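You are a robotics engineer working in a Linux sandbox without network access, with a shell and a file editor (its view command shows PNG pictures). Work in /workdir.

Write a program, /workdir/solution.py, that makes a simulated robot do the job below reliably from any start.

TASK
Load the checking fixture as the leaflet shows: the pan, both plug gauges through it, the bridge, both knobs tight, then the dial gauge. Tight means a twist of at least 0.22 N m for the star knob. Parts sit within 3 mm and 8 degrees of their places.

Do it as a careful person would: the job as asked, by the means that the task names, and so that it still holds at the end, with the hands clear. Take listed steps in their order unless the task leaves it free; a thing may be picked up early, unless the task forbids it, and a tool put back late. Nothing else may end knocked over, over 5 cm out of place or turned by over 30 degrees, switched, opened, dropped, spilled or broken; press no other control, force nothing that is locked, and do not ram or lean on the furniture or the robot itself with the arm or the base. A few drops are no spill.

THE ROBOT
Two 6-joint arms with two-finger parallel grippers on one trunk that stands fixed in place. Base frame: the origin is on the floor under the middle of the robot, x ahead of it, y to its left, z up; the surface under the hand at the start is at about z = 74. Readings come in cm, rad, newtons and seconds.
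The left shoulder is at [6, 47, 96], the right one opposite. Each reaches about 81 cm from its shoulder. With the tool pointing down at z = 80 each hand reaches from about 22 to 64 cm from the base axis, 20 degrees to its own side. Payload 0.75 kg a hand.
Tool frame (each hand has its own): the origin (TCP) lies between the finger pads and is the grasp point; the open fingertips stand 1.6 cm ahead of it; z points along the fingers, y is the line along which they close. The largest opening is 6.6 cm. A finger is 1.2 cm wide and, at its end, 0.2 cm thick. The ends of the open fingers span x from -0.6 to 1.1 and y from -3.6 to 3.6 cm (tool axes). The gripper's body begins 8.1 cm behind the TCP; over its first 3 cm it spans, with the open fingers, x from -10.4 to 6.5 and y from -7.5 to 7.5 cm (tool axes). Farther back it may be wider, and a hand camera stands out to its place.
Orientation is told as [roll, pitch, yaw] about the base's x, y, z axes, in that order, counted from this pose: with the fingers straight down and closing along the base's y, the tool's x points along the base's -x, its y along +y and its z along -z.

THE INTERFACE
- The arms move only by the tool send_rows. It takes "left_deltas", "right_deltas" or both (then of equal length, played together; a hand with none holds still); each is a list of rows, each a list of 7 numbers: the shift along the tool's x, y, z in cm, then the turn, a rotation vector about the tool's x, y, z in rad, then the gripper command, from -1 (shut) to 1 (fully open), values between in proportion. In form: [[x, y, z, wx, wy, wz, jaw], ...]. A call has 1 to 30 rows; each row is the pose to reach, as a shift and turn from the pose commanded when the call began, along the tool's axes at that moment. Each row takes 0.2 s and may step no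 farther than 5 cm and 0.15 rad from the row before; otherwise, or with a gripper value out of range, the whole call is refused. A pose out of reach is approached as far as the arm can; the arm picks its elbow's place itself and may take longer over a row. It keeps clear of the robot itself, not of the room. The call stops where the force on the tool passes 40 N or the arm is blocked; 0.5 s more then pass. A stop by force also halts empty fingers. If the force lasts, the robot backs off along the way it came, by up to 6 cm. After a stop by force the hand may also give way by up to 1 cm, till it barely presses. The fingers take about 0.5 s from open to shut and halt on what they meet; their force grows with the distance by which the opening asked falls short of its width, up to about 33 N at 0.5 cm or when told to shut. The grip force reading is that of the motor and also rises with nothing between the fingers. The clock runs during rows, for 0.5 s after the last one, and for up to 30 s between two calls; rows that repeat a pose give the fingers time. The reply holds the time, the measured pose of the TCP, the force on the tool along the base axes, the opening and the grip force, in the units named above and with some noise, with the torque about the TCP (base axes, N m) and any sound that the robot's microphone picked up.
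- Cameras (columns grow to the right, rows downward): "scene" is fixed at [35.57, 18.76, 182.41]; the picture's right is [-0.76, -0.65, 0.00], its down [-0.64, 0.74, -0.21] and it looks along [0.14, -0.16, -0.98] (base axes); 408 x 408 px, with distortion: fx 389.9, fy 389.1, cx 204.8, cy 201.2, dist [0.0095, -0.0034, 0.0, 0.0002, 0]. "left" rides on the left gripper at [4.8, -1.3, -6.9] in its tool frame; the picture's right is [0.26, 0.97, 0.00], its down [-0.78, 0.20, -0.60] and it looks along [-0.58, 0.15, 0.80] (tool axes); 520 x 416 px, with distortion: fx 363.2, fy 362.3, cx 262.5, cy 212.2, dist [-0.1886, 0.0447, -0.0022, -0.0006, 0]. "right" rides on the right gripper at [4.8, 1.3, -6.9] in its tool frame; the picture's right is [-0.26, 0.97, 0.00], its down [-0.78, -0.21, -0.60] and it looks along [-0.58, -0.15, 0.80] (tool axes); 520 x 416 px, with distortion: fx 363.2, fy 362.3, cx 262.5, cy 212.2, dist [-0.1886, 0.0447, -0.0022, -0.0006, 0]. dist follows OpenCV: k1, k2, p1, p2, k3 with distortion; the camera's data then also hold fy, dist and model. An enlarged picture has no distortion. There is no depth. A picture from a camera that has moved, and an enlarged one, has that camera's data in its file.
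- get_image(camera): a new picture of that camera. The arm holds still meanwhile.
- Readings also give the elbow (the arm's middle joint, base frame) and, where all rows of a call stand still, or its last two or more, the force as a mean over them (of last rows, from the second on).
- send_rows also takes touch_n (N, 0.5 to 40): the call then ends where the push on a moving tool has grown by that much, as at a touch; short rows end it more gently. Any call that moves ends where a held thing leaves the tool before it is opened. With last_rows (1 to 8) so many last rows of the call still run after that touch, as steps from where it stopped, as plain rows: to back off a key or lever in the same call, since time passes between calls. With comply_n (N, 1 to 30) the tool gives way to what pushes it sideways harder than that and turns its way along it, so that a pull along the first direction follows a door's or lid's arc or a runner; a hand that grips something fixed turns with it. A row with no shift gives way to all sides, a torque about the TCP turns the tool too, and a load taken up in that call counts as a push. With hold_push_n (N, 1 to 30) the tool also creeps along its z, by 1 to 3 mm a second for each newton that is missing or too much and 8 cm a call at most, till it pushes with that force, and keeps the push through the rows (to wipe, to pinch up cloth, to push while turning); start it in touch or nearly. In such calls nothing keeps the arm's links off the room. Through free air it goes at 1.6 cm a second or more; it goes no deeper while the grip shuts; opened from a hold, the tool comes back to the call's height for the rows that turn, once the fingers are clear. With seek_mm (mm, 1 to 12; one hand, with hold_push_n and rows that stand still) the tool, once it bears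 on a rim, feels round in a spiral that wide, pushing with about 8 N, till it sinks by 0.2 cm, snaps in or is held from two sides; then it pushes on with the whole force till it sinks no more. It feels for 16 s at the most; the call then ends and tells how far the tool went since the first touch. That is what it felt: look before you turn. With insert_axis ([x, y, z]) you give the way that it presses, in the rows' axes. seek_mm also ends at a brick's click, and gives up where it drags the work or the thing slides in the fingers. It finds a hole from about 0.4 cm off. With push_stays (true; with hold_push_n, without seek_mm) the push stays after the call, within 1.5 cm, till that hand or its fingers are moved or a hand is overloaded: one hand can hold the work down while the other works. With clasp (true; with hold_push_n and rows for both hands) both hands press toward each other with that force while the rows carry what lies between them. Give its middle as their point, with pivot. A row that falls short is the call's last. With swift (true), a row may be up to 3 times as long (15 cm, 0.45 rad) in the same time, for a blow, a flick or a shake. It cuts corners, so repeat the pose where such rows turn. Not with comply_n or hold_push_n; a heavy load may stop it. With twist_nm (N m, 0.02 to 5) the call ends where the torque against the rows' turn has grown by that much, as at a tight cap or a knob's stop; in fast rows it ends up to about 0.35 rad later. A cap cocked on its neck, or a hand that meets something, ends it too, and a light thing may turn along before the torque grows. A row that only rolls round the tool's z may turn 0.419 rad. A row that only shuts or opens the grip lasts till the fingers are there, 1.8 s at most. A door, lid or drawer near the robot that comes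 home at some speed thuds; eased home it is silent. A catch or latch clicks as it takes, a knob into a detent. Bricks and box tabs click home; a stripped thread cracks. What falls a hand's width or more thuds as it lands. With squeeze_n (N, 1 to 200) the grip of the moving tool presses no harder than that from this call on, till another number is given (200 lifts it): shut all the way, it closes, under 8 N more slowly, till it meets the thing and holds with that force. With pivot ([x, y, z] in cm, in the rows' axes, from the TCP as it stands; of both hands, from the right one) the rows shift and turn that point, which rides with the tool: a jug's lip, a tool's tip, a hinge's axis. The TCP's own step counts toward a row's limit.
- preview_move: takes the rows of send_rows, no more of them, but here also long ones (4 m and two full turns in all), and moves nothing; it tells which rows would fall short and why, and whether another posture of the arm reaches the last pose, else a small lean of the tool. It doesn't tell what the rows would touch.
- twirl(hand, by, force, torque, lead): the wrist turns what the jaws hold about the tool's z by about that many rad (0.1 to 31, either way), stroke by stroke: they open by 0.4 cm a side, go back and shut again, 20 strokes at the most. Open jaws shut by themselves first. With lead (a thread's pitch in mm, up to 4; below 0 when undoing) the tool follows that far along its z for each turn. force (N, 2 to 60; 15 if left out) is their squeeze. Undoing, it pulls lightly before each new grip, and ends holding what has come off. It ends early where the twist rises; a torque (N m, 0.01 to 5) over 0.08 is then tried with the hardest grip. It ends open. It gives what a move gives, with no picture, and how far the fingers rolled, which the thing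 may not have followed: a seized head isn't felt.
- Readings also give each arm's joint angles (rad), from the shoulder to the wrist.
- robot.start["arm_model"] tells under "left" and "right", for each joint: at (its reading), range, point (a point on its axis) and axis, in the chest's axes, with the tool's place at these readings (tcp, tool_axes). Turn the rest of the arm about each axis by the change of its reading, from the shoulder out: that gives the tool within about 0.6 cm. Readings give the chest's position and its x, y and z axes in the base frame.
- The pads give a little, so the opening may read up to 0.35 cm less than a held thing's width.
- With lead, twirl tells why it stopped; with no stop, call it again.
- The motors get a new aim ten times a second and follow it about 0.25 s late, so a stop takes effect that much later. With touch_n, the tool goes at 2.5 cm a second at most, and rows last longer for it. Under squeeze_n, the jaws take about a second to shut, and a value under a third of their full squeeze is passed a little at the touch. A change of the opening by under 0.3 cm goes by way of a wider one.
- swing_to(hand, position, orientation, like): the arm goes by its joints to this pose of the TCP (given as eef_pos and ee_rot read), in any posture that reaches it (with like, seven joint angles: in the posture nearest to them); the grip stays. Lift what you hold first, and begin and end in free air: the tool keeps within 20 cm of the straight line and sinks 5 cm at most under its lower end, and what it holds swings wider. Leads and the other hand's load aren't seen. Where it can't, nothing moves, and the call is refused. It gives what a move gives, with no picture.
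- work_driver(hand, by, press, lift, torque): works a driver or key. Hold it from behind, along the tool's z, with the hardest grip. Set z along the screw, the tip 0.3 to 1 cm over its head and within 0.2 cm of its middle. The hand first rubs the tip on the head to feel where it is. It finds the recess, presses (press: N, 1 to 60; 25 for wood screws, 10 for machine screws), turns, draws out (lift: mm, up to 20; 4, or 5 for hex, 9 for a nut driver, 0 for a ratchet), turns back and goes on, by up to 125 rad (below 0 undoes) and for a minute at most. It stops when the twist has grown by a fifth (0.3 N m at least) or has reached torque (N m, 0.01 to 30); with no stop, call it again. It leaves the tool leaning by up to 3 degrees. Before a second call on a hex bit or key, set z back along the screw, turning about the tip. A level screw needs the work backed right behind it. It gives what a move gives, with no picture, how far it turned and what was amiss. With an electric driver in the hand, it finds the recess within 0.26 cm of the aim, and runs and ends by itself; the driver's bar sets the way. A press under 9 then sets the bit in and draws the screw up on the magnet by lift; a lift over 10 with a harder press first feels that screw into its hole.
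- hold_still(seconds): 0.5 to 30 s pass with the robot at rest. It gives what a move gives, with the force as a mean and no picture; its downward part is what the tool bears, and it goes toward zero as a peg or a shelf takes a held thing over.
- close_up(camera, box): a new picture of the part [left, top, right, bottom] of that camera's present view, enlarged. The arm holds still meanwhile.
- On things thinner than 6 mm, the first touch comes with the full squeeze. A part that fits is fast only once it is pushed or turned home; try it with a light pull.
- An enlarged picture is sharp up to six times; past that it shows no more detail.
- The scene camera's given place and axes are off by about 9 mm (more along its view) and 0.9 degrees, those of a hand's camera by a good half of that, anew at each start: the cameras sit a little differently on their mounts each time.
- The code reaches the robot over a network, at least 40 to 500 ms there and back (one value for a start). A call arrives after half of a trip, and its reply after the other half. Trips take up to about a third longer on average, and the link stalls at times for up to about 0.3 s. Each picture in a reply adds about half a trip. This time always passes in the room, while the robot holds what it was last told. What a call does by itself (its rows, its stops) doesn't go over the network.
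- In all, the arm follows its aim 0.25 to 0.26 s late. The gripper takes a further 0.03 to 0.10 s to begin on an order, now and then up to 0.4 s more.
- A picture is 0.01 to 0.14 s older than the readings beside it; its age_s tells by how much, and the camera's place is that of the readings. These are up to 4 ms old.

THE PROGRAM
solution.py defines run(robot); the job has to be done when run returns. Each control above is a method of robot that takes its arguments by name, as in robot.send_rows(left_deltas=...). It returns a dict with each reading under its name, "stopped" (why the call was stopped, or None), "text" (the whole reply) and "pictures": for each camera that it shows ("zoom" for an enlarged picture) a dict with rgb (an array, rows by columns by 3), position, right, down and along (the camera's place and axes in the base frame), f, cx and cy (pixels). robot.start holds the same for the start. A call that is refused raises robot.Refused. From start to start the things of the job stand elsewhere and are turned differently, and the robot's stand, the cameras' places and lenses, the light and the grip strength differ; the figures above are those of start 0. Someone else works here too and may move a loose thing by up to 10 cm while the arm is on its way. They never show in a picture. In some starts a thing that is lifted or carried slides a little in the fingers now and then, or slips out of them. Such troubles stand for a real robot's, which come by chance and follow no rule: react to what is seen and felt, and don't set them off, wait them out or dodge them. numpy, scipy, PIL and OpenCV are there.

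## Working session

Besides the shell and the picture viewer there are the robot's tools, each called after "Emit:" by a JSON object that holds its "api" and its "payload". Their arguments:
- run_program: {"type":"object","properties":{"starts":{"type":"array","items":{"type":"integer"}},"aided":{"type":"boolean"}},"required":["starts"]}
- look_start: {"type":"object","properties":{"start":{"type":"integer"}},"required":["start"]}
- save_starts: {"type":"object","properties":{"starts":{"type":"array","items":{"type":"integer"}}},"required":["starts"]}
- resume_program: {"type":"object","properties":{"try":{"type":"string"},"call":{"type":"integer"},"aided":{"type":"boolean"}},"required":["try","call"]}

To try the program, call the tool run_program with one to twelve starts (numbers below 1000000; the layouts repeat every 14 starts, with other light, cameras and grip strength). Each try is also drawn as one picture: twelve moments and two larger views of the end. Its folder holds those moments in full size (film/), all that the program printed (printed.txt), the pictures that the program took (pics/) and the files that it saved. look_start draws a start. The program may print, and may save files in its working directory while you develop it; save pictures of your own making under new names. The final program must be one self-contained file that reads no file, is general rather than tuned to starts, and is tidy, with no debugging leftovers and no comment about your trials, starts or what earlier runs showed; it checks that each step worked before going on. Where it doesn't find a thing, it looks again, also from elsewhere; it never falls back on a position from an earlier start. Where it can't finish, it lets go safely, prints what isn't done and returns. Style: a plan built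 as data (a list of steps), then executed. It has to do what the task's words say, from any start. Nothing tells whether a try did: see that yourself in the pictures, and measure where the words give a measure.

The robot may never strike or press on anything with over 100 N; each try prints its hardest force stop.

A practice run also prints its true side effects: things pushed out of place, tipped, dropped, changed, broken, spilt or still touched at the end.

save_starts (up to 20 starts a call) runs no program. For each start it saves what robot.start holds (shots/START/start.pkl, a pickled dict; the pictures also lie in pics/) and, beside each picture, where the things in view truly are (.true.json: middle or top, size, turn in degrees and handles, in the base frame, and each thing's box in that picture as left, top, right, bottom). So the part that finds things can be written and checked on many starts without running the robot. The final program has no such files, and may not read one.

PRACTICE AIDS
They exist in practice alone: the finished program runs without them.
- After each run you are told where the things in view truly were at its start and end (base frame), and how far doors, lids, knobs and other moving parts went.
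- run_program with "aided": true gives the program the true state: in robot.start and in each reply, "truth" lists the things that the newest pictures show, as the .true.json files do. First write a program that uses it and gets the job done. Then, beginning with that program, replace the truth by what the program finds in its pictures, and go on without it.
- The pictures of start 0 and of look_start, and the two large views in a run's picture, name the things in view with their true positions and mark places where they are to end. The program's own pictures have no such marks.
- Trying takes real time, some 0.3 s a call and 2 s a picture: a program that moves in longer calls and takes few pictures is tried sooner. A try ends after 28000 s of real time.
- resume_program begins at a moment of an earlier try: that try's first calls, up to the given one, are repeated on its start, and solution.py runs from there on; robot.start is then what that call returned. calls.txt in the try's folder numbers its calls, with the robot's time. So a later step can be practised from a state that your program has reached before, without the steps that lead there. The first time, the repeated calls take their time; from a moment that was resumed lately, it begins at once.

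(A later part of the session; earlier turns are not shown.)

```bash
cd /workdir && cat src/h_plan.py src/e_find.py
```

```text
# ---------------------------------------------------------------- choosing grips and set-downs
def grip_at(at, closing, lean, depth=0.0):
    """The tool's pose in a part's frame: pads at a point, closing along a level line, leaned about that line."""
    r = rot(unit(closing) * np.radians(lean)) @ frame(-EZ, unit(closing))
    return pose(r, at - r @ (PAD - depth * EZ))


def plug_grips(closing, width, cost):
    return [(grip_at(z * EZ, closing, lean), width, cost + extra + 0.3 * (lean / 60) ** 2)
            for lean in range(-140, 141, 10) for z, extra in ((3.0, 0.0), (3.7, 0.25))]


def knob_grips():
    return [(grip_at(1.45 * EZ, EY, lean), 3.3, 0.5 * min(abs(lean) / 50, 1) ** 2) for lean in range(-160, 161, 10)]


def dial_grips():
    by_case = [(grip_at(5.15 * EZ, EY, lean), 4.2, 0.3 * min(abs(lean) / 60, 1) ** 2) for lean in range(-140, 141, 10)]
    return by_case + [(grip_at(2.8 * EZ, EY, lean), 0.8, 2.0) for lean in range(90, 271, 15)]


def pan_grips():
    holds = [((4.9 * i, y, 1.5), EX, abs(y) * 0.15) for i in SIDES for y in (-2, 0, 2)] + [((0, 7.4 * i, 1.5), EY, 0.7) for i in SIDES]
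    return [(grip_at(at, closing * j, lean), 0.2, cost + 0.3 * (lean / 40) ** 2)
            for at, closing, cost in holds for j in SIDES for lean in range(-48, 49, 8)]


def bridge_grips(places, slants):
    def grip(y, lean, slant):
        at = np.array([0, y, 0.28 + 0.58 * np.cos(lean) + 0.5 * abs(np.sin(lean)) + 1.7 * abs(slant)])
        return turned(grip_at(at, EX, np.degrees(lean)), EY * slant, at)
    return [(grip(y, lean, slant), 2.6, (y / max(places)) ** 2 + 0.4 * lean ** 2 + 30 * slant ** 2)
            for y in places for lean in np.radians(range(-54, 55, 6)) for slant in slants]


class Handling:
    """How a kind of part may be handled.

    alike are the turns that leave it the same; grips are (tool pose, width, cost); rests are (attitude, cost) for
    setting it down between grips. entry is how far above its seat it meets its guides, and lever how much a turn
    about the vertical moves what they guide. drags are grips that will only do for sliding it over the bench."""

    def __init__(self, alike, grips, rests, entry, lever, drags=()):
        self.alike, self.rests, self.entry, self.lever, self.drags = alike, rests, entry, lever, drags
        self.grips, self.widths, self.costs = (np.array(column) for column in zip(*grips))


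def rests(tilt, turns, cost):
    return [(turn @ tilted(tilt), cost) for turn in turns]


HANDLING = {
    PAN: Handling(spins(1), pan_grips(), rests(0, spins(12), 0.0), 1.6, 7.0),
    BRIDGE: Handling(spins(2), bridge_grips(range(-2, 3), [0.0]), rests(0, spins(8, np.pi), 0.0), 2.6, 10.6,
                     bridge_grips(range(-10, 11, 2), np.linspace(-0.2, 0.2, 5))),
    ROUND_PLUG: Handling(spins(36), plug_grips(EY, 1.78, 0.0), rests(0, spins(1), 0.3) + rests(90, spins(12), 0.5), 1.2, 0.3),
    SQUARE_PLUG: Handling(spins(4), plug_grips(EY, 1.65, 0.0) + plug_grips(EX + EY, 2.3, 0.6),
                          rests(0, spins(4, np.pi / 2), 0.3) + rests(90, spins(12), 0.2), 1.2, 2.0),
    KNOB: Handling(spins(36), knob_grips(), rests(0, spins(1), 0.0) + rests(85, spins(12), 0.5) + rests(97, spins(12), 2.0), 0.7, 0.3),
    DIAL: Handling(spins(36), dial_grips(), rests(68, spins(12), 0.3) + rests(85, spins(12), 0.5), 3.78, 0.3),
}
HAND_CORNERS = np.vstack([PALM.points[ConvexHull(PALM.points).vertices], (6.3, 0, -7.8)])


class Route:
    """Finds the easiest way to get a part to its seat: in one grip, or by way of set-downs on the bench.

    The places are the seat, the set-downs, where the part lies, and poses a little off that for grips in tight spots.
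    A choice is a place, an arm, one of the part's like turns and a grip; its clearance is checked only once the
    easiest way makes use of it. With aside, the way has to begin with a set-down."""
    HOP = 1.2
    SLOPPY = np.random.default_rng(0).uniform((-0.25, -0.25, 0.1, -0.12, -0.12, -0.3), (0.25, 0.25, 0.4, 0.12, 0.12, 0.3), (150, 6))

    def __init__(self, cell, part, seat, aside=False):
        self.cell, self.part, self.handling, self.aside = cell, part, HANDLING[part.kind], aside
        self.obstacles = cell.obstacles(part)
        self.grips, self.widths, self.grip_costs = self.handling.grips, self.handling.widths, self.handling.costs
        self.holder = next((a for a, arm in enumerate(cell.arms) if arm.held is part), None)
        if self.holder is not None:
            arm = cell.arms[self.holder]
            self.grips = np.concatenate([self.grips, [inv(part.pose) @ arm.tool.pose]])
            self.widths, self.grip_costs = np.append(self.widths, arm.width + 0.2), np.append(self.grip_costs, 0.0)
        stations = self.stations()
        sources = [part.pose]
        if self.holder is None and not part.kind.flat:
            offsets = self.SLOPPY * min(self.widths[0] / 1.8, 1.4)
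            sources += [shifted(turned(part.pose, off[3:], part.middle), off[:3]) for off in offsets]
        self.places = [seat] + [t for t, _ in stations] + sources
        self.source = 1 + len(stations)
        self.place_costs = np.array([0.0] + [cost + self.HOP for _, cost in stations] + [np.inf] * len(sources))
        self.costs = np.array([[self.estimate(t, arm) for arm in cell.arms] for t in self.places])
        self.costs[self.source + 1:] += 1.0
        self.least = self.costs.min(2)
        self.openings = {}

    def stations(self):
        """Poses for setting the part down on free patches of the bench, with their costs."""
        shape, middle = self.part.shape, self.cell.fixture.pose[1, 3]
        spots = np.stack(np.meshgrid(np.arange(27.0, 62, 2), middle + np.arange(-50.0, 51, 2), [TABLE + 0.5]), -1).reshape(-1, 3)
        free = np.min([b.shape.distance(apply(inv(b.pose), spots)) for b in self.obstacles if b.shape is not BENCH], 0)
        crowded = np.clip(10 + shape.half.min() - free, 0, None) / 8
        far = np.array([np.linalg.norm((spots - arm.shoulder)[:, :2], axis=1) for arm in self.cell.arms])
        chosen = []
        for off in (far.max(0) - 54, far.max(0) - 54, np.abs(far[0] - 50), np.abs(far[1] - 50)):
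            for spot in chosen:
                off = off + 100 * (np.linalg.norm(spots - spot, axis=1) < 5)
            chosen.append(spots[np.argmin(crowded + np.clip(off, 0, None) / 10)])
        found, makeshifts = [], [(turn @ pose(self.part.pose[:3, :3]), 6.0) for turn in spins(8) if self.holder is not None]
        for spot in chosen:
            for attitude, cost in self.handling.rests + makeshifts:
                body = Body(shape, attitude)
                body.local = shifted(attitude, [*(spot - body.middle)[:2], TABLE - body.lowest])
                if room_between([body], [b for b in self.obstacles if b.shape is not BENCH], 2.0) >= 2.0:
                    found.append((body.local, cost))
        return found

    def estimate(self, place, arm):
        """Costs of all turns and grips at a place, from the arm's reach and the table alone."""
        tools = place @ self.handling.alike[:, None] @ self.grips
        slant = np.abs(tools[..., 2, 1])
        lowest = (tools[..., 2, :3] @ HAND_CORNERS.T).min(-1) + tools[..., 2, 3]
        fair = (slant < 0.62) & (tools[..., 2, 2] < -0.15) & (lowest > TABLE + 0.7)
        cost = np.full(slant.shape, np.inf)
        above = pose(p=EZ * (self.handling.entry if place is self.places[0] else 0.5))
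        cost[fair] = (arm.strain(tools[fair]) + arm.strain(above @ tools[fair])) / 2
        if place is self.places[0]:
            cost += 2.5 * (1 + tools[..., 2, 2]) ** 2
        return cost + self.grip_costs + 6 * slant ** 2 + 0.15 * np.clip(TABLE + 2.5 - lowest, 0, None)

    def tool(self, choice):
        place, _, turn, grip = choice
        return self.places[place] @ self.handling.alike[turn] @ self.grips[grip]

    def hold(self, choice):
        """The tool's pose in the part's frame once the jaws have shut."""
        return self.handling.alike[choice[2]] @ self.grips[choice[3]]

    def check(self, choice):
        """Adds a choice's want of clearance to its cost, and notes how far the jaws may open there."""
        place, a, _, grip = choice
        arm, tool = self.cell.arms[a], Body(None, self.tool(choice))
        others = [b for b in self.obstacles if b.shape is not BENCH]
        itself = [Body(self.part.shape, shifted(self.places[min(place, self.source)], -EZ * h)) for h in (0.0, 1.0, 2.0)]
        bulk = room_between(arm.bulk(tool) + arm.limbs(arm.joints(tool.local)), self.obstacles + itself[:1], 2.0)
        best, opening = -np.inf, OPEN
        for spare in (0.9, 0.6, 0.35) if bulk > 0.5 else ():
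            fingers = fingers_of(tool, self.widths[grip] + 2 * spare)
            room = min(room_between(fingers, others, 0.8), room_between(fingers, itself, 0.8), 8 * (min(f.lowest for f in fingers) - TABLE - 0.08))
            if room > best:
                best, opening = room, self.widths[grip] + 2 * spare
            if room > spare - 0.3 or room < -0.6:
                break
        self.openings[choice] = opening
        failures = sum(np.less(gap(tool.local, failed), (2.0, 0.3)).all() for failed in self.cell.failed_grips)
        self.costs[choice] += 0.3 * (2.0 - bulk) + 4.0 * (0.8 - best) ** 2 + failures ** 2 if best > 0.05 and failures < 3 else np.inf
        self.least[place, a, grip] = self.costs[place, a, :, grip].min()

    def easiest(self):
        """The cost and the choices (pick, put, pick, put ...) of the way that is easiest as far as is known."""
        def choice(place, a, grip):
            return int(place), int(a), int(self.costs[place, a, :, grip].argmin()), int(grip)
        count = len(self.handling.grips)
        onward = np.where(np.arange(len(self.places)) == 0, 0.0, np.inf)
        for _ in range(3):
            held = (self.least + onward[:, None, None]).min(0)
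            onward[1:] = ((self.least + held)[..., :count].min((1, 2)) + self.place_costs)[1:]
        onward[0] = np.inf if self.aside else 0.0
        held = (self.least + onward[:, None, None]).min(0)
        place, choices = self.source + (self.least[self.source:] + held)[..., :count].min((1, 2)).argmin(), []
        total = (self.least[place] + held)[:, :count].min() if self.holder is None else held[self.holder, count]
        while place and np.isfinite(total):
            if choices or self.holder is None:
                held = (self.least + onward[:, None, None]).min(0)
                a, grip = np.unravel_index((self.least[place] + held)[:, :count].argmin(), (2, count))
                choices.append(choice(place, a, grip))
            else:
                a, grip = self.holder, count
            place = (self.least[:, a, grip] + onward).argmin()
            choices.append(choice(place, a, grip))
            onward[0] = 0.0
        return total, choices

    def first(self):
        """The first choice of the easiest way with room enough all along; None if there is no way."""
        while True:
            self.total, choices = self.easiest()
            unchecked = [c for c in choices if c not in self.openings]
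            if not unchecked:
                return choices[0] if choices else None
            self.check(unchecked[0])


# ---------------------------------------------------------------- finding things
SEEN, SURE = 0.3, 0.52      # agreement that counts as a sighting, and as one past doubt
LIKELY = (SEEN + SURE) / 2
LEANS = [np.eye(4)] + [pose(rot(turn * side)) for turn in (0.25 * EX, 0.45 * EY) for side in SIDES]    # of a propped flat part


class Thing(Body):
    def __init__(self, kind, local=None):
        super().__init__(kind.shape, local)
        self.kind = kind


def best_of(scored):
    return max(scored, key=lambda entry: entry[0])


def overlaps(body, others, depth):
    """Whether a body reaches deeper than that into others, or through a thin wall of theirs."""
    spokes = apply(body.pose, body.shape.points[::3]) - body.middle
    through = cast(others, body.middle, unit(spokes))[0] < np.linalg.norm(spokes, axis=1) - 3 * depth
    return through.mean() > 0.05 or room_between([body], others, 0.0) < -depth


def sink(body, eye, supports):
    """Moves a body along the line of sight to where it lies on the table or on one of the supports."""
    way = unit(body.middle - eye)
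    body.local = shifted(body.local, way * (TABLE - body.lowest) / way[2])
    for _ in range(45):
        if not overlaps(body, supports, 0.1):
            break
        body.local = shifted(body.local, way * 0.2 / way[2])


def judge(thing, views, scene):
    """How well a thing agrees with views, once it is put right if it was mixed up end for end or hole for hole."""
    fitted = thing.local
    found = [(agreement(views, thing, scene), fitted)]
    for mixup in thing.kind.mixups:
        thing.local = fitted @ mixup
        found.append((agreement(views, thing, scene) - 0.02, thing.local))
    score, thing.local = best_of(found)
    return score


def refine(thing, views, scene, levels=(1, 2.2, 7), level_ground=False, doubt=1.0):
    """Fits a thing to views from coarse to fine and tells how well it then agrees with them.

    One view alone leaves its distance as it is. Less doubt holds it nearer to where it was thought to be."""
    cameras = {v.camera: v.camera.local for v in views if len(views) > 1}
    for level in levels:
        middle = thing.middle
        if level_ground:
            handle, slack = Body(None, pose(p=middle)), (3, 3, 1e-3, 1e-4, 1e-4, 0.2)
        else:
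            handle = Body(None, pose(frame(middle - views[0].eye, EX + 0.3 * EY), middle))
            slack = (1, 1, 1 if len(views) > 1 else 0.05, 0.3, 0.3, 0.3)
        thing.attach(handle)
        slack = np.multiply(slack, doubt)
        free = {handle: slack} | dict.fromkeys(cameras, (0.03, 0.03, 0.03, 0.001, 0.001, 0.001))
        fit([(v.at_grain(thing.kind.grain * level, middle), thing) for v in views], scene,
            free if level == levels[-1] else {handle: slack}, (5, 3))
        thing.attach(None)
    score = judge(thing, views, scene)
    for camera, local in cameras.items():
        camera.local = local
    return score


def search(kind, views, scene, uv, anchor, propped=False):
    """The score and the likeliest pose of a thing whose anchor point shows near a pixel of the first view.

    A flat thing is taken to lie on the table, unless it is to be propped on others."""
    view, thing, on_table = views[0], Thing(kind), kind.flat and not propped
    coarse, ray = view.at_grain(kind.grain, view.on_level(uv, TABLE)), view.rays([uv])
    supports = [b for b in scene if b.kind.flat and b.kind is not LEAFLET and not on_table]
    ground = max(TABLE, view.eye[2] + ray[0, 2] * cast(supports, view.eye, ray)[0][0]) + propped
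    tried = []
    for attitude in [turn @ lean for turn in kind.tries for lean in LEANS] if propped else kind.tries:
        thing.local = attitude
        arm = apply(attitude, anchor)
        spot = view.on_level(uv, ground + arm[2] - thing.lowest)
        thing.local = shifted(attitude, spot - arm)
        shift, score = slide(coarse, [thing], [], int(np.ceil(kind.leeway * coarse.scale(spot))), 120)
        tried.append((score, shifted(attitude, coarse.on_level(coarse.project(spot) + shift, spot[2]) - arm)))
    fitted = []
    for _, thing.local in sorted(tried, key=lambda t: -t[0])[:12]:
        sink(thing, view.eye, supports)
        score = refine(thing, views, scene, level_ground=on_table)
        if len(views) == 1:
            sink(thing, view.eye, supports)
            score = agreement(views, thing, scene)
        fitted.append((score, thing.local))
        if len(fitted) >= 4 and not 0.15 < best_of(fitted)[0] < SURE:
            break
    return best_of(fitted)


def is_new(thing, view, scene):
    """Whether a sighting is of a thing of its own, and not of a known one or of a piece of one that looks like it."""
    rays = unit(apply(thing.pose, 0.8 * thing.shape.points + 0.2 * thing.shape.centre) - view.eye)
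    own, behind = cast([thing], view.eye, rays)[1], cast(scene, view.eye, rays)[1]
    alike = (own == behind) & (own != MAT["steel"]) & (own != MAT["table"])
    return alike.mean() < 0.35 and room_between([thing], [b for b in scene if b.kind is not LEAFLET], 0.0) > -0.6


def register(view, place, leeway):
    """Fits a view's camera, and within a leeway the fixture's place: their agreement, the fixture and the camera's pose."""
    camera, given, found = view.camera, view.camera.local, []
    coarse = view.at_grain(FIXTURE.grain, place[:3, 3])
    (u, v), _ = slide(coarse, [Thing(FIXTURE, place)], [], 8)
    for levels in ((1, 2, 4, 20), (2, 4, 20), (4, 20)):
        fixture, camera.local = Thing(FIXTURE, place), given @ pose(rot(np.array([v, -u, 0]) / coarse.f))
        free = {camera: (1, 1, 2, 0.016, 0.016, 0.016), fixture: (leeway, leeway, 1e-3, 1e-4, 1e-4, leeway / 15)}
        for level in levels:
            fit([(view.at_grain(FIXTURE.grain * level, fixture.middle), fixture)], [], free, (4, 3, 3))
        found.append((judge(fixture, [view], []), fixture, camera.pose))
    camera.local = given
    return best_of(found)


def cue_map(view, cue):
    """How much each pixel looks like a cue: a paint, print on paper, or anything odd on a plain ground."""
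    if cue in PAINT:
        return view.like[MAT[cue]]
    edges = np.hypot(cv2.Sobel(view.light, -1, 1, 0), cv2.Sobel(view.light, -1, 0, 1)) / 4
    edges = np.clip(edges - 2 * np.median(edges), 0, 0.3) / 0.3
    width = int(5 * view.scale(view.on_level(view.size / 2, TABLE))) | 1
    ground = cv2.morphologyEx(cv2.GaussianBlur(view.light, (0, 0), 2), cv2.MORPH_CLOSE, np.ones((width, width)))
    if cue == "print":
        return edges * step_up(ground, np.median(view.light) + 0.2, 0.1) * (np.abs(view.chroma).max(2) < 0.25)
    return (edges + np.clip(ground - view.light - 0.15, 0, 0.6) / 0.6) / 2


def unexplained(view, scene, cue):
    """Where a view may show a loose thing: over the table, and not where known bodies account for the cue."""
    small, scene = view.at_grain(3.0, view.on_level(view.size / 2, TABLE)), scene + view.arms
    uv = small.pixels()
    rays = small.rays(uv)
    _, material, which = (x.reshape(uv.shape[:2]) for x in cast(scene, small.eye, rays.reshape(-1, 3)))
    ground = np.array([getattr(b, "kind", None) in (FIXTURE, RACK, PAN, BRIDGE) for b in scene] + [True])
    blocked = ~ground[which] | ndimage.maximum_filter(which >= len(scene) - len(view.arms), 9)
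    if cue in PAINT:
        blocked |= material == MAT[cue]
    else:
        key = material + 20 * which
        blocked |= (DARKNESS[material] > 0) | (ndimage.maximum_filter(key, 2) != ndimage.minimum_filter(key, 2))
    blocked = ndimage.maximum_filter(blocked, 3)
    x, y, _ = np.moveaxis(small.on_level(uv, TABLE), -1, 0)
    middle = next((b.pose[1, 3] for b in scene if getattr(b, "kind", None) is FIXTURE), 0.0)
    blocked |= (rays[..., 2] > -0.2) | (x < 23) | (x > (140 if cue == "print" else 85)) | (np.abs(y - middle) > BENCH_HALF - 4)
    return cv2.resize(np.float32(~blocked), tuple(int(n) for n in view.size))


def clues(view, scene, cue, size, most):
    """The pixels where a cue is strongest, best first."""
    radius = size * view.scale(view.on_level(view.size / 2, TABLE))
    by = max(1, int(radius / 3))
    strength = np.float32(cue_map(view, cue) * unexplained(view, scene, cue))
    strength = cv2.GaussianBlur(cv2.blur(strength, (by, by))[by // 2::by, by // 2::by], (0, 0), radius / by,
                                borderType=cv2.BORDER_CONSTANT)
    v, u = np.nonzero((strength == ndimage.maximum_filter(strength, 7)) & (strength > 0.03))
    order = np.argsort(-strength[v, u])[:most]
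    return np.column_stack([u, v])[order] * by + by // 2
```

```bash
cd /workdir && cat src/i_work.py
```

```text
# ---------------------------------------------------------------- picking and placing
SWINGS = [0 * EY] + [side * turn for turn in (0.08 * EX, 0.3 * EY, 0.6 * EY, EY) for side in SIDES]    # of a part in the fingers


def top_of(body):
    return apply(body.pose, body.shape.points)[:, 2].max()


def laid_flat(body):
    return pose(frame(EZ, body.pose[:3, 1]), [*body.middle[:2], TABLE])


class Handler(Cell):
    """Picks parts up and puts them where they belong."""

    def forget(self, part, why):
        self.things.remove(part)
        raise Trouble(f"the {part.kind.name} {why}")

    def nearest_arm(self, point):
        return min(self.arms, key=lambda arm: np.linalg.norm(arm.shoulder - point))

    def close_looks(self, arm, part, toward=None):
        """Views of a part from two sides."""
        other, size, views = self.other(arm), part.shape.radius, []
        if room_between([part], other.bodies(), 18.0) < 18.0:
            self.park(other)
        arm.opening = OPEN
        for _ in range(2):
            if self.go_and_see(arm, part, 0.6 * size + np.array([18, 24]), (40, 55, 70, 85), [v.eye for v in views], toward):
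                views.append(self.look(arm, part.middle, 2 * size + 7))
        return views

    def inspect(self, arm, part, toward=None):
        """Settles where a part lies, from close looks."""
        views = self.close_looks(arm, part, toward)
        if not views:
            self.forget(part, "is out of the hands' sight")
        scene, anchor = self.besides(part), part.kind.cues[0][1]
        spot = apply(part.pose, anchor)
        found = [(refine(part, views, scene, level_ground=part.kind.flat), part.local)]
        for propped, order in product((False, True) if part.kind.flat else (False,), (views, views[::-1])):
            if not part.kind.flat or best_of(found)[0] < LIKELY:
                found.append(search(part.kind, order, scene, order[0].project(spot), anchor, propped))
        score, part.local = best_of(found)
        if part.kind.flat and room_between([part], scene, 0.6) < 0.6:
            found.append((refine(part, views, scene, levels=(2.2, 7)) - 0.06, part.local))
            score, part.local = best_of(found)
        elif part.kind.flat:
            part.local = laid_flat(part)
            score = refine(part, views, scene, levels=(2.2, 7), level_ground=True)
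        if score < SEEN:
            self.false_leads.append((part.kind, spot))
            self.forget(part, "isn't where it was")

    def rise(self, arm, by):
        arm.glide(arm.column(arm.tool.pose, PAD, np.linspace(0, by, 6)[1:]), 0.3)

    def check_unmoved(self, arm, part):
        """A last look before the fingers go down."""
        scene = self.besides(part)
        for camera in (arm, None):
            view, twin = self.look(camera, part.middle, 2 * part.shape.radius + 6), Thing(part.kind, part.pose)
            score = refine(twin, [view], scene, levels=(3, 7))
            if score > SEEN - 0.05 and np.linalg.norm(twin.middle - part.middle) < (0.4 if camera else 1.0):
                return
        self.rise(arm, 6.0)
        self.forget(part, "has moved")

    def take_hold(self, arm, part, goal, width, opening):
        """Lowers the open fingers round a part, and shuts them."""
        clear = top_of(part) - apply(goal, PAD)[2] + 3.2
        arm.opening = min(opening, OPEN)
        self.travel(arm, arm.solve(shifted(goal, EZ * clear), PAD, arm.joints(goal)))
        arm.glide(arm.column(goal, PAD, [clear, clear - 1.2]), 0.25)
        arm.rest()
        self.check_unmoved(arm, part)
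        arm.glide(arm.column(goal, PAD, np.linspace(clear - 1.6, 0.9, 4)), 0.15)
        arm.glide(arm.column(goal, PAD, [0.5, 0.1]), 0.08)
        above = arm.settle(goal, PAD)
        if above < 0.5:
            arm.set_jaws(0.0)
        if above >= 0.5 or arm.width < EMPTY or abs(arm.width + 0.1 - width) > 0.6:
            arm.set_jaws(opening)
            self.rise(arm, clear)
            self.failed_grips.append(goal)
            raise Trouble(f"the fingers didn't get hold of the {part.kind.name}")

    def pick(self, route, choice):
        arm, part = self.arms[choice[1]], route.part
        self.take_hold(arm, part, route.tool(choice), route.widths[choice[3]], route.openings[choice])
        closing, ideal = arm.tool.pose[:3, 1], part.pose @ route.hold(choice)
        part.local = turned(part.local, np.cross(ideal[:3, 1], closing), apply(ideal, PAD))
        part.local = shifted(part.local, closing * (closing @ (apply(arm.tool.pose, PAD) - apply(ideal, PAD))))
        part.attach(arm.grip)
        arm.held = part
        try:
            self.draw_out(arm)
        except Trouble:
            if arm.width >= EMPTY:
                self.failed_grips.append(route.tool(choice))
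                self.release(arm, route.openings[choice])
            raise
        self.gauge_grip(arm, None)

    def draw_out(self, arm):
        """Lifts what the hand has just gripped; from under an overhang it is first drawn out at a slant."""
        def lifts(way):
            return np.array([pose(p=way * far) for far in np.linspace(0.6, 3.6, 6)])

        def freedom(way):
            snags = sum(room_between([Body(b.shape, lift @ b.pose) for b in movers], walls, 0.0) for lift in lifts(way))
            return snags + 0.4 * (way[2] == 1) + 0.2 * way[2] - 0.1 * min(arm.strain(lifts(way) @ arm.tool.pose).max(), 20)
        movers, walls = [arm.held] + fingers_of(arm.tool, arm.width), self.besides(arm.held)
        way = max((turn[:3, 2] for turn in attitudes((0, 20, 40, 60), 12)), key=freedom)
        if way[2] < 1:
            arm.glide(arm.joints(lifts(way) @ arm.tool.pose), 0.12)
        self.rise(arm, 4.5)

    def gauge_grip(self, arm, watcher):
        """Finds how the held part truly sits, seen by its own hand and by a watcher (None: from overhead).

        Tells whether it was made out."""
        part, scene = arm.held, self.things
        arm.rest()
        if arm.width < EMPTY:
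            raise Trouble(f"the {part.kind.name} has slipped out")
        reckoned = arm.tool.local
        views = [self.look(arm), self.look(watcher, part.middle - EZ, 2 * part.shape.radius + 6)]
        free = {views[1].camera: CAMERA_DOUBT, arm.tool: (0.05, 0.05, 0.05, 0.002, 0.002, 0.002)}
        ground = [(v, self.fixture) for v in views + [self.look(watcher, self.fixture.middle, 30.0)]] if watcher else []
        if ground:
            fit(ground, scene, free, (8, 4))
        tried = []
        for levels, doubt, turn in [((5,), 0.1, 0 * EY)] + [((1, 2.2, 5), 1.0, turn) for turn in SWINGS]:
            arm.grip.local = pose(rot(turn), PAD)
            for level in levels:
                fit([(v.at_grain(part.kind.grain * level, part.middle), part) for v in views], scene,
                    {arm.grip: doubt * np.array([0.5, 0.1, 0.5, 0.1, 0.3, 0.1])}, (5, 3))
            shift, swing = gap(arm.grip.local, pose(p=PAD))
            tried.append((agreement(views, part, scene) - min(0.1 * shift + 0.4 * swing, 0.1), arm.grip.local))
            if len(tried) > 1 and best_of(tried)[0] > LIKELY:
                break
        arm.grip.local = best_of(tried)[1]
        fit(ground + [(v, part) for v in views], scene, free | {arm.grip: (0.1, 0.1, 0.1, 0.02, 0.02, 0.02)}, (4, 3))
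        made_out = agreement(views, part, scene) > SEEN + min(0.3 * gap(arm.grip.local, np.eye(4))[1], 0.1)
        if made_out:
            part.attach(None)
        arm.tool.local, arm.grip.local = reckoned, pose(p=PAD)
        part.attach(arm.grip)
        return made_out

    def press_down(self, arm, goal, point, entry, lever):
        """Lowers a held part step by step, feeling round where it bears on something too soon.

        Returns how far above its goal it comes to rest."""
        def height():
            return (apply(arm.tool.pose, point) - apply(goal, point))[2]
        start, lowest, stalls, extra = arm.q, height(), 0, np.zeros(6)
        while lowest > -0.15 and stalls < (2 if lowest < 0.2 else 18 if entry else 4):
            spiral = 0.05 * np.sqrt(max(stalls - 2, 0)) * np.array([np.cos(1.2 * stalls), np.sin(1.2 * stalls), np.sin(0.8 * stalls)])
            aim = shifted(goal, [*spiral[:2], np.clip(height() - 0.3 * (stalls == 0), 0, entry)])
            q = arm.solve(turned(aim, EZ * spiral[2] / max(lever, 2), apply(aim, point)), point, lever=lever)
            extra = np.clip(0.7 * extra + 0.5 * (q - arm.q), -0.012, 0.012) * arm.WRIST * (stalls > 0)
            q[:3] = start[0], arm.raised(arm.q, -min(0.22 + 0.12 * stalls, 0.55))[1], start[2]
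            if not arm.urge(q + extra, np.eye(6)[1] + 0.6 * arm.WRIST):
                break
            stalls, lowest = (0, height()) if height() < lowest - 0.1 else (stalls + 1, lowest)
        return height()

    def release(self, arm, opening):
        part = arm.held
        arm.rest()
        part.attach(None)
        arm.held = None
        arm.set_jaws(opening)
        self.rise(arm, top_of(part) - apply(arm.tool.pose, PAD)[2] + 3.2)

    def post_watcher(self, arm, eyes):
        """Sets the other hand to watch a held part from the side, if it can, but not from where these eyes are."""
        across = unit(np.cross(arm.tool.pose[:3, 1], EZ))
        eyes = eyes + [arm.held.middle + side * across + 0.3 * EZ for side in SIDES]
        try:
            return self.other(arm) if self.go_and_see(self.other(arm), arm.held, (30, 38, 46), (18, 30, 45), eyes, room=8.0) else None
        except Trouble:
            return None

    def bring(self, arm, seat, aside):
        """Carries the held part over its next place, and makes sure of how it sits in the hand.

        Returns the part's pose at that place, whether that is its seat, how far the jaws may open there, and who watches."""
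        part, handling, last, eyes = arm.held, HANDLING[arm.held.kind], None, []
        for _ in range(6):
            route = Route(self, part, seat, aside or len(eyes) > 2)
            choice = route.first()
            if choice is None:
                raise Trouble(f"there is no way on with the {part.kind.name} as it is held")
            final, goal = choice[0] == 0, route.tool(choice)
            target, entry = goal @ inv(arm.tool.pose) @ part.pose, handling.entry * final
            if last is not None and gap(target, last)[0] < 1.0 and gap(target, last)[1] < 0.6:
                return target, final, route.openings[choice], watcher
            hover = entry + 2.6 + 0.2 * part.shape.radius
            self.travel(arm, arm.solve(shifted(goal, EZ * hover), PAD, arm.joints(shifted(goal, EZ * entry))))
            watcher = self.post_watcher(arm, eyes) if final else None
            last = target
            if not self.gauge_grip(arm, watcher) and final:
                last, eyes = None, eyes + [self.other(arm).camera.pose[:3, 3]]
        raise Trouble(f"the {part.kind.name} doesn't stay put in the hand")

    def put(self, arm, seat, aside):
        """Puts the held part into its seat, or down for another grip. Tells whether it went to the seat."""
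        part, handling = arm.held, HANDLING[arm.held.kind]
        target, final, opening, watcher = self.bring(arm, seat, aside)
        entry, lever, free = handling.entry * final, handling.lever, True

        def at_entry():
            inside = inv(arm.tool.pose) @ part.pose
            return shifted(target, EZ * entry) @ inv(inside), inside[:3, 3]

        def askew():
            goal, point = at_entry()
            off = rotvec(arm.tool_at(arm.solve(goal, point, lever=lever))[:3, :3] @ goal[:3, :3].T)
            return np.linalg.norm(off * [1, 1, lever > 1])

        for turn in range(6):
            if free:
                goal, point = at_entry()
                if askew() > 0.012:
                    arm.glide([arm.solve(shifted(goal, EZ * 2.4), point, arm.joints(goal))], 0.3)
                arm.glide(arm.column(goal, point, [2.0, 1.0], lever), 0.15)
                if final and self.gauge_grip(arm, watcher) and askew() > 0.05 + 0.03 * turn:
                    continue
                arm.trim(*at_entry(), 0.12 if final else 0.3, lever)
            goal, point = at_entry()
            above = self.press_down(arm, shifted(goal, -EZ * entry), point, entry, lever)
            if above < 0.42 * entry or not final:
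                self.release(arm, opening)
                if final:
                    self.locate(part, target, [arm, None] + [watcher] * bool(watcher))
                return final
            self.rise(arm, entry + 2.0 - above)
            self.gauge_grip(arm, watcher)
            free = part.lowest > target[2, 3] + entry
        if not free:
            self.release(arm, opening)
        raise Trouble(f"the {part.kind.name} won't go in")

    def locate(self, part, target, cameras):
        """Finds a part anew near its target: with the cameras as they stand, else by going closer."""
        scene = self.besides(part)
        views = self.anchor([self.look(camera, part.middle, 2 * part.shape.radius + 7) for camera in cameras])
        found = [(refine(part, views, scene, levels=(2.2, 4, 7)) - 0.08, part.local)]
        part.local = target
        found.append((refine(part, views, scene, levels=(7,), doubt=0.05), part.local))
        score, part.local = best_of(found)
        if score < SEEN:
            self.inspect(self.nearest_arm(part.middle), part)

    # parts that can't be picked up where they lie
    def slides(self, part, walls, turns, offsets, holds):
        """How a part could slide so that one of its holds comes into the open and nearer to an arm, best first.

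        Each slide is a way, how far beside the part's middle it is pushed, and a length."""
        def slid(way, offset, length):
            spread = part.shape.radius / 2
            rate = length / (spread ** 2 + offset ** 2)
            return Body(part.shape, shifted(turned(part.pose, -EZ * rate * offset, part.middle), way * rate * spread ** 2 + 0.3 * EZ))

        def ease(body):
            points = apply(body.pose, holds)
            free = np.min([b.shape.distance(apply(inv(b.pose), points + EZ * up)) - up / 2 for b in walls for up in (0, 9)], 0)
            far = np.min([np.linalg.norm((points - arm.shoulder)[:, :2], axis=1) for arm in self.arms], 0)
            return (np.minimum(free, 4.5) - 0.4 * np.maximum(far - 54, 0)).max()
        lying, found = slid(EX, 0, 0), []
        tight, here = room_between([lying], walls, 0.3) - 0.2, ease(lying)
        for way, offset in product(unit(turns[:, :3, 0] * [1, 1, 0]), offsets):
            for length in np.arange(2, 10 + part.shape.radius * (offset == 0), 2):
                body = slid(way, offset, length)
                if room_between([body], walls, 0.3) < tight:
                    break
                found.append((ease(body) - here - 0.08 * length, way, offset, length))
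        return [move for gain, *move in sorted(found, key=lambda p: -p[0]) if gain > 0.3]

    def free_line(self, arm, lines, costs, opening, part, walls):
        """Which line of tool poses is the easiest of those that keep the hand off the walls and begin clear of a part."""
        costs = costs + arm.strain(lines).max(1)
        for i in np.argsort(costs)[:min(np.isfinite(costs).sum(), 40)]:
            hands = (fingers_of(Body(None, tool), opening) + arm.bulk(Body(None, tool)) for tool in lines[i])
            if all(room_between(hand, walls + [part, Body(BENCH)] * (k == 0), 0.15) >= 0.15 for k, hand in enumerate(hands)):
                return lines[i]
        return None

    def drag(self, part, walls):
        """Slides a part over the bench, held wherever it can be. Tells whether there was a way to."""
        handling = HANDLING[part.kind]
        grips, widths, costs = (np.array(column) for column in zip(*handling.drags))
        tools, opening = (part.pose @ handling.alike[:, None] @ grips).reshape(-1, 1, 4, 4), widths[0] + 1.2
        for (way, _, length), arm in product(self.slides(part, walls, part.pose @ spins(36), [0], [part.shape.centre]), self.arms):
            steps = np.array([pose(p=way * s) for s in np.linspace(0, length, 8)])
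            line = self.free_line(arm, steps @ tools, np.tile(costs, len(handling.alike)), opening, part, walls)
            if line is not None:
                self.take_hold(arm, part, line[0], widths[0], opening)
                part.attach(arm.grip)
                arm.held = part
                try:
                    arm.glide(arm.joints(steps[1:] @ shifted(arm.tool.pose, 0.2 * EZ)), 0.12)
                finally:
                    self.release(arm, opening)
                    part.local = laid_flat(part)
                return True
        return False

    def shove(self, part, walls):
        """Pushes a part over the bench with shut fingers. Tells whether there was a way to."""
        tips = np.array([0.3, 0, 1.6])
        hands = np.array([s @ grip_at(0 * EZ, EY, lean) @ pose(p=PAD - tips) for s in spins(24) for lean in range(-56, 57, 8)])
        offsets = part.shape.radius * np.array([0, 0.4, -0.4, 0.8, -0.8] if part.kind.flat else [0])
        holds = [part.shape.centre] + [apply(grip, PAD) for grip, _, _ in HANDLING[part.kind].drags[::20]]
        slides = self.slides(part, walls, part.pose @ spins(4) if part.kind.flat else spins(36), offsets, holds)
        for (way, offset, length), height, arm in product(slides, (part.lowest + 0.7, top_of(part) - 0.9), self.arms):
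            through = part.middle + offset * np.cross(EZ, way)
            behind = 30 - cast([part], through - 30 * way, way[None])[0][0]
            if not np.isfinite(behind):
                continue
            touch = (through - way * behind) * [1, 1, 0] + EZ * height
            steps = np.array([[pose(p=touch + way * s) for s in np.linspace(-run_up, min(length, 10) - 0.4, 6)] for run_up in (1.2, 2.2)])
            line = self.free_line(arm, (steps @ hands[:, None, None]).reshape(-1, 6, 4, 4), hands[:, 2, 2].repeat(2), 0.0, part, walls)
            if line is not None:
                arm.opening = 0.0
                self.travel(arm, arm.solve(shifted(line[0], 7 * EZ), tips, arm.joints(line[0])))
                self.check_unmoved(arm, part)
                arm.glide(arm.column(line[0], tips, [5, 3, 1.5, 0.3]), 0.15)
                arm.settle(line[0], tips)
                self.things.remove(part)
                arm.glide(arm.joints(line), 0.1)
                self.rise(arm, 7.0)
                return True
        return False
```

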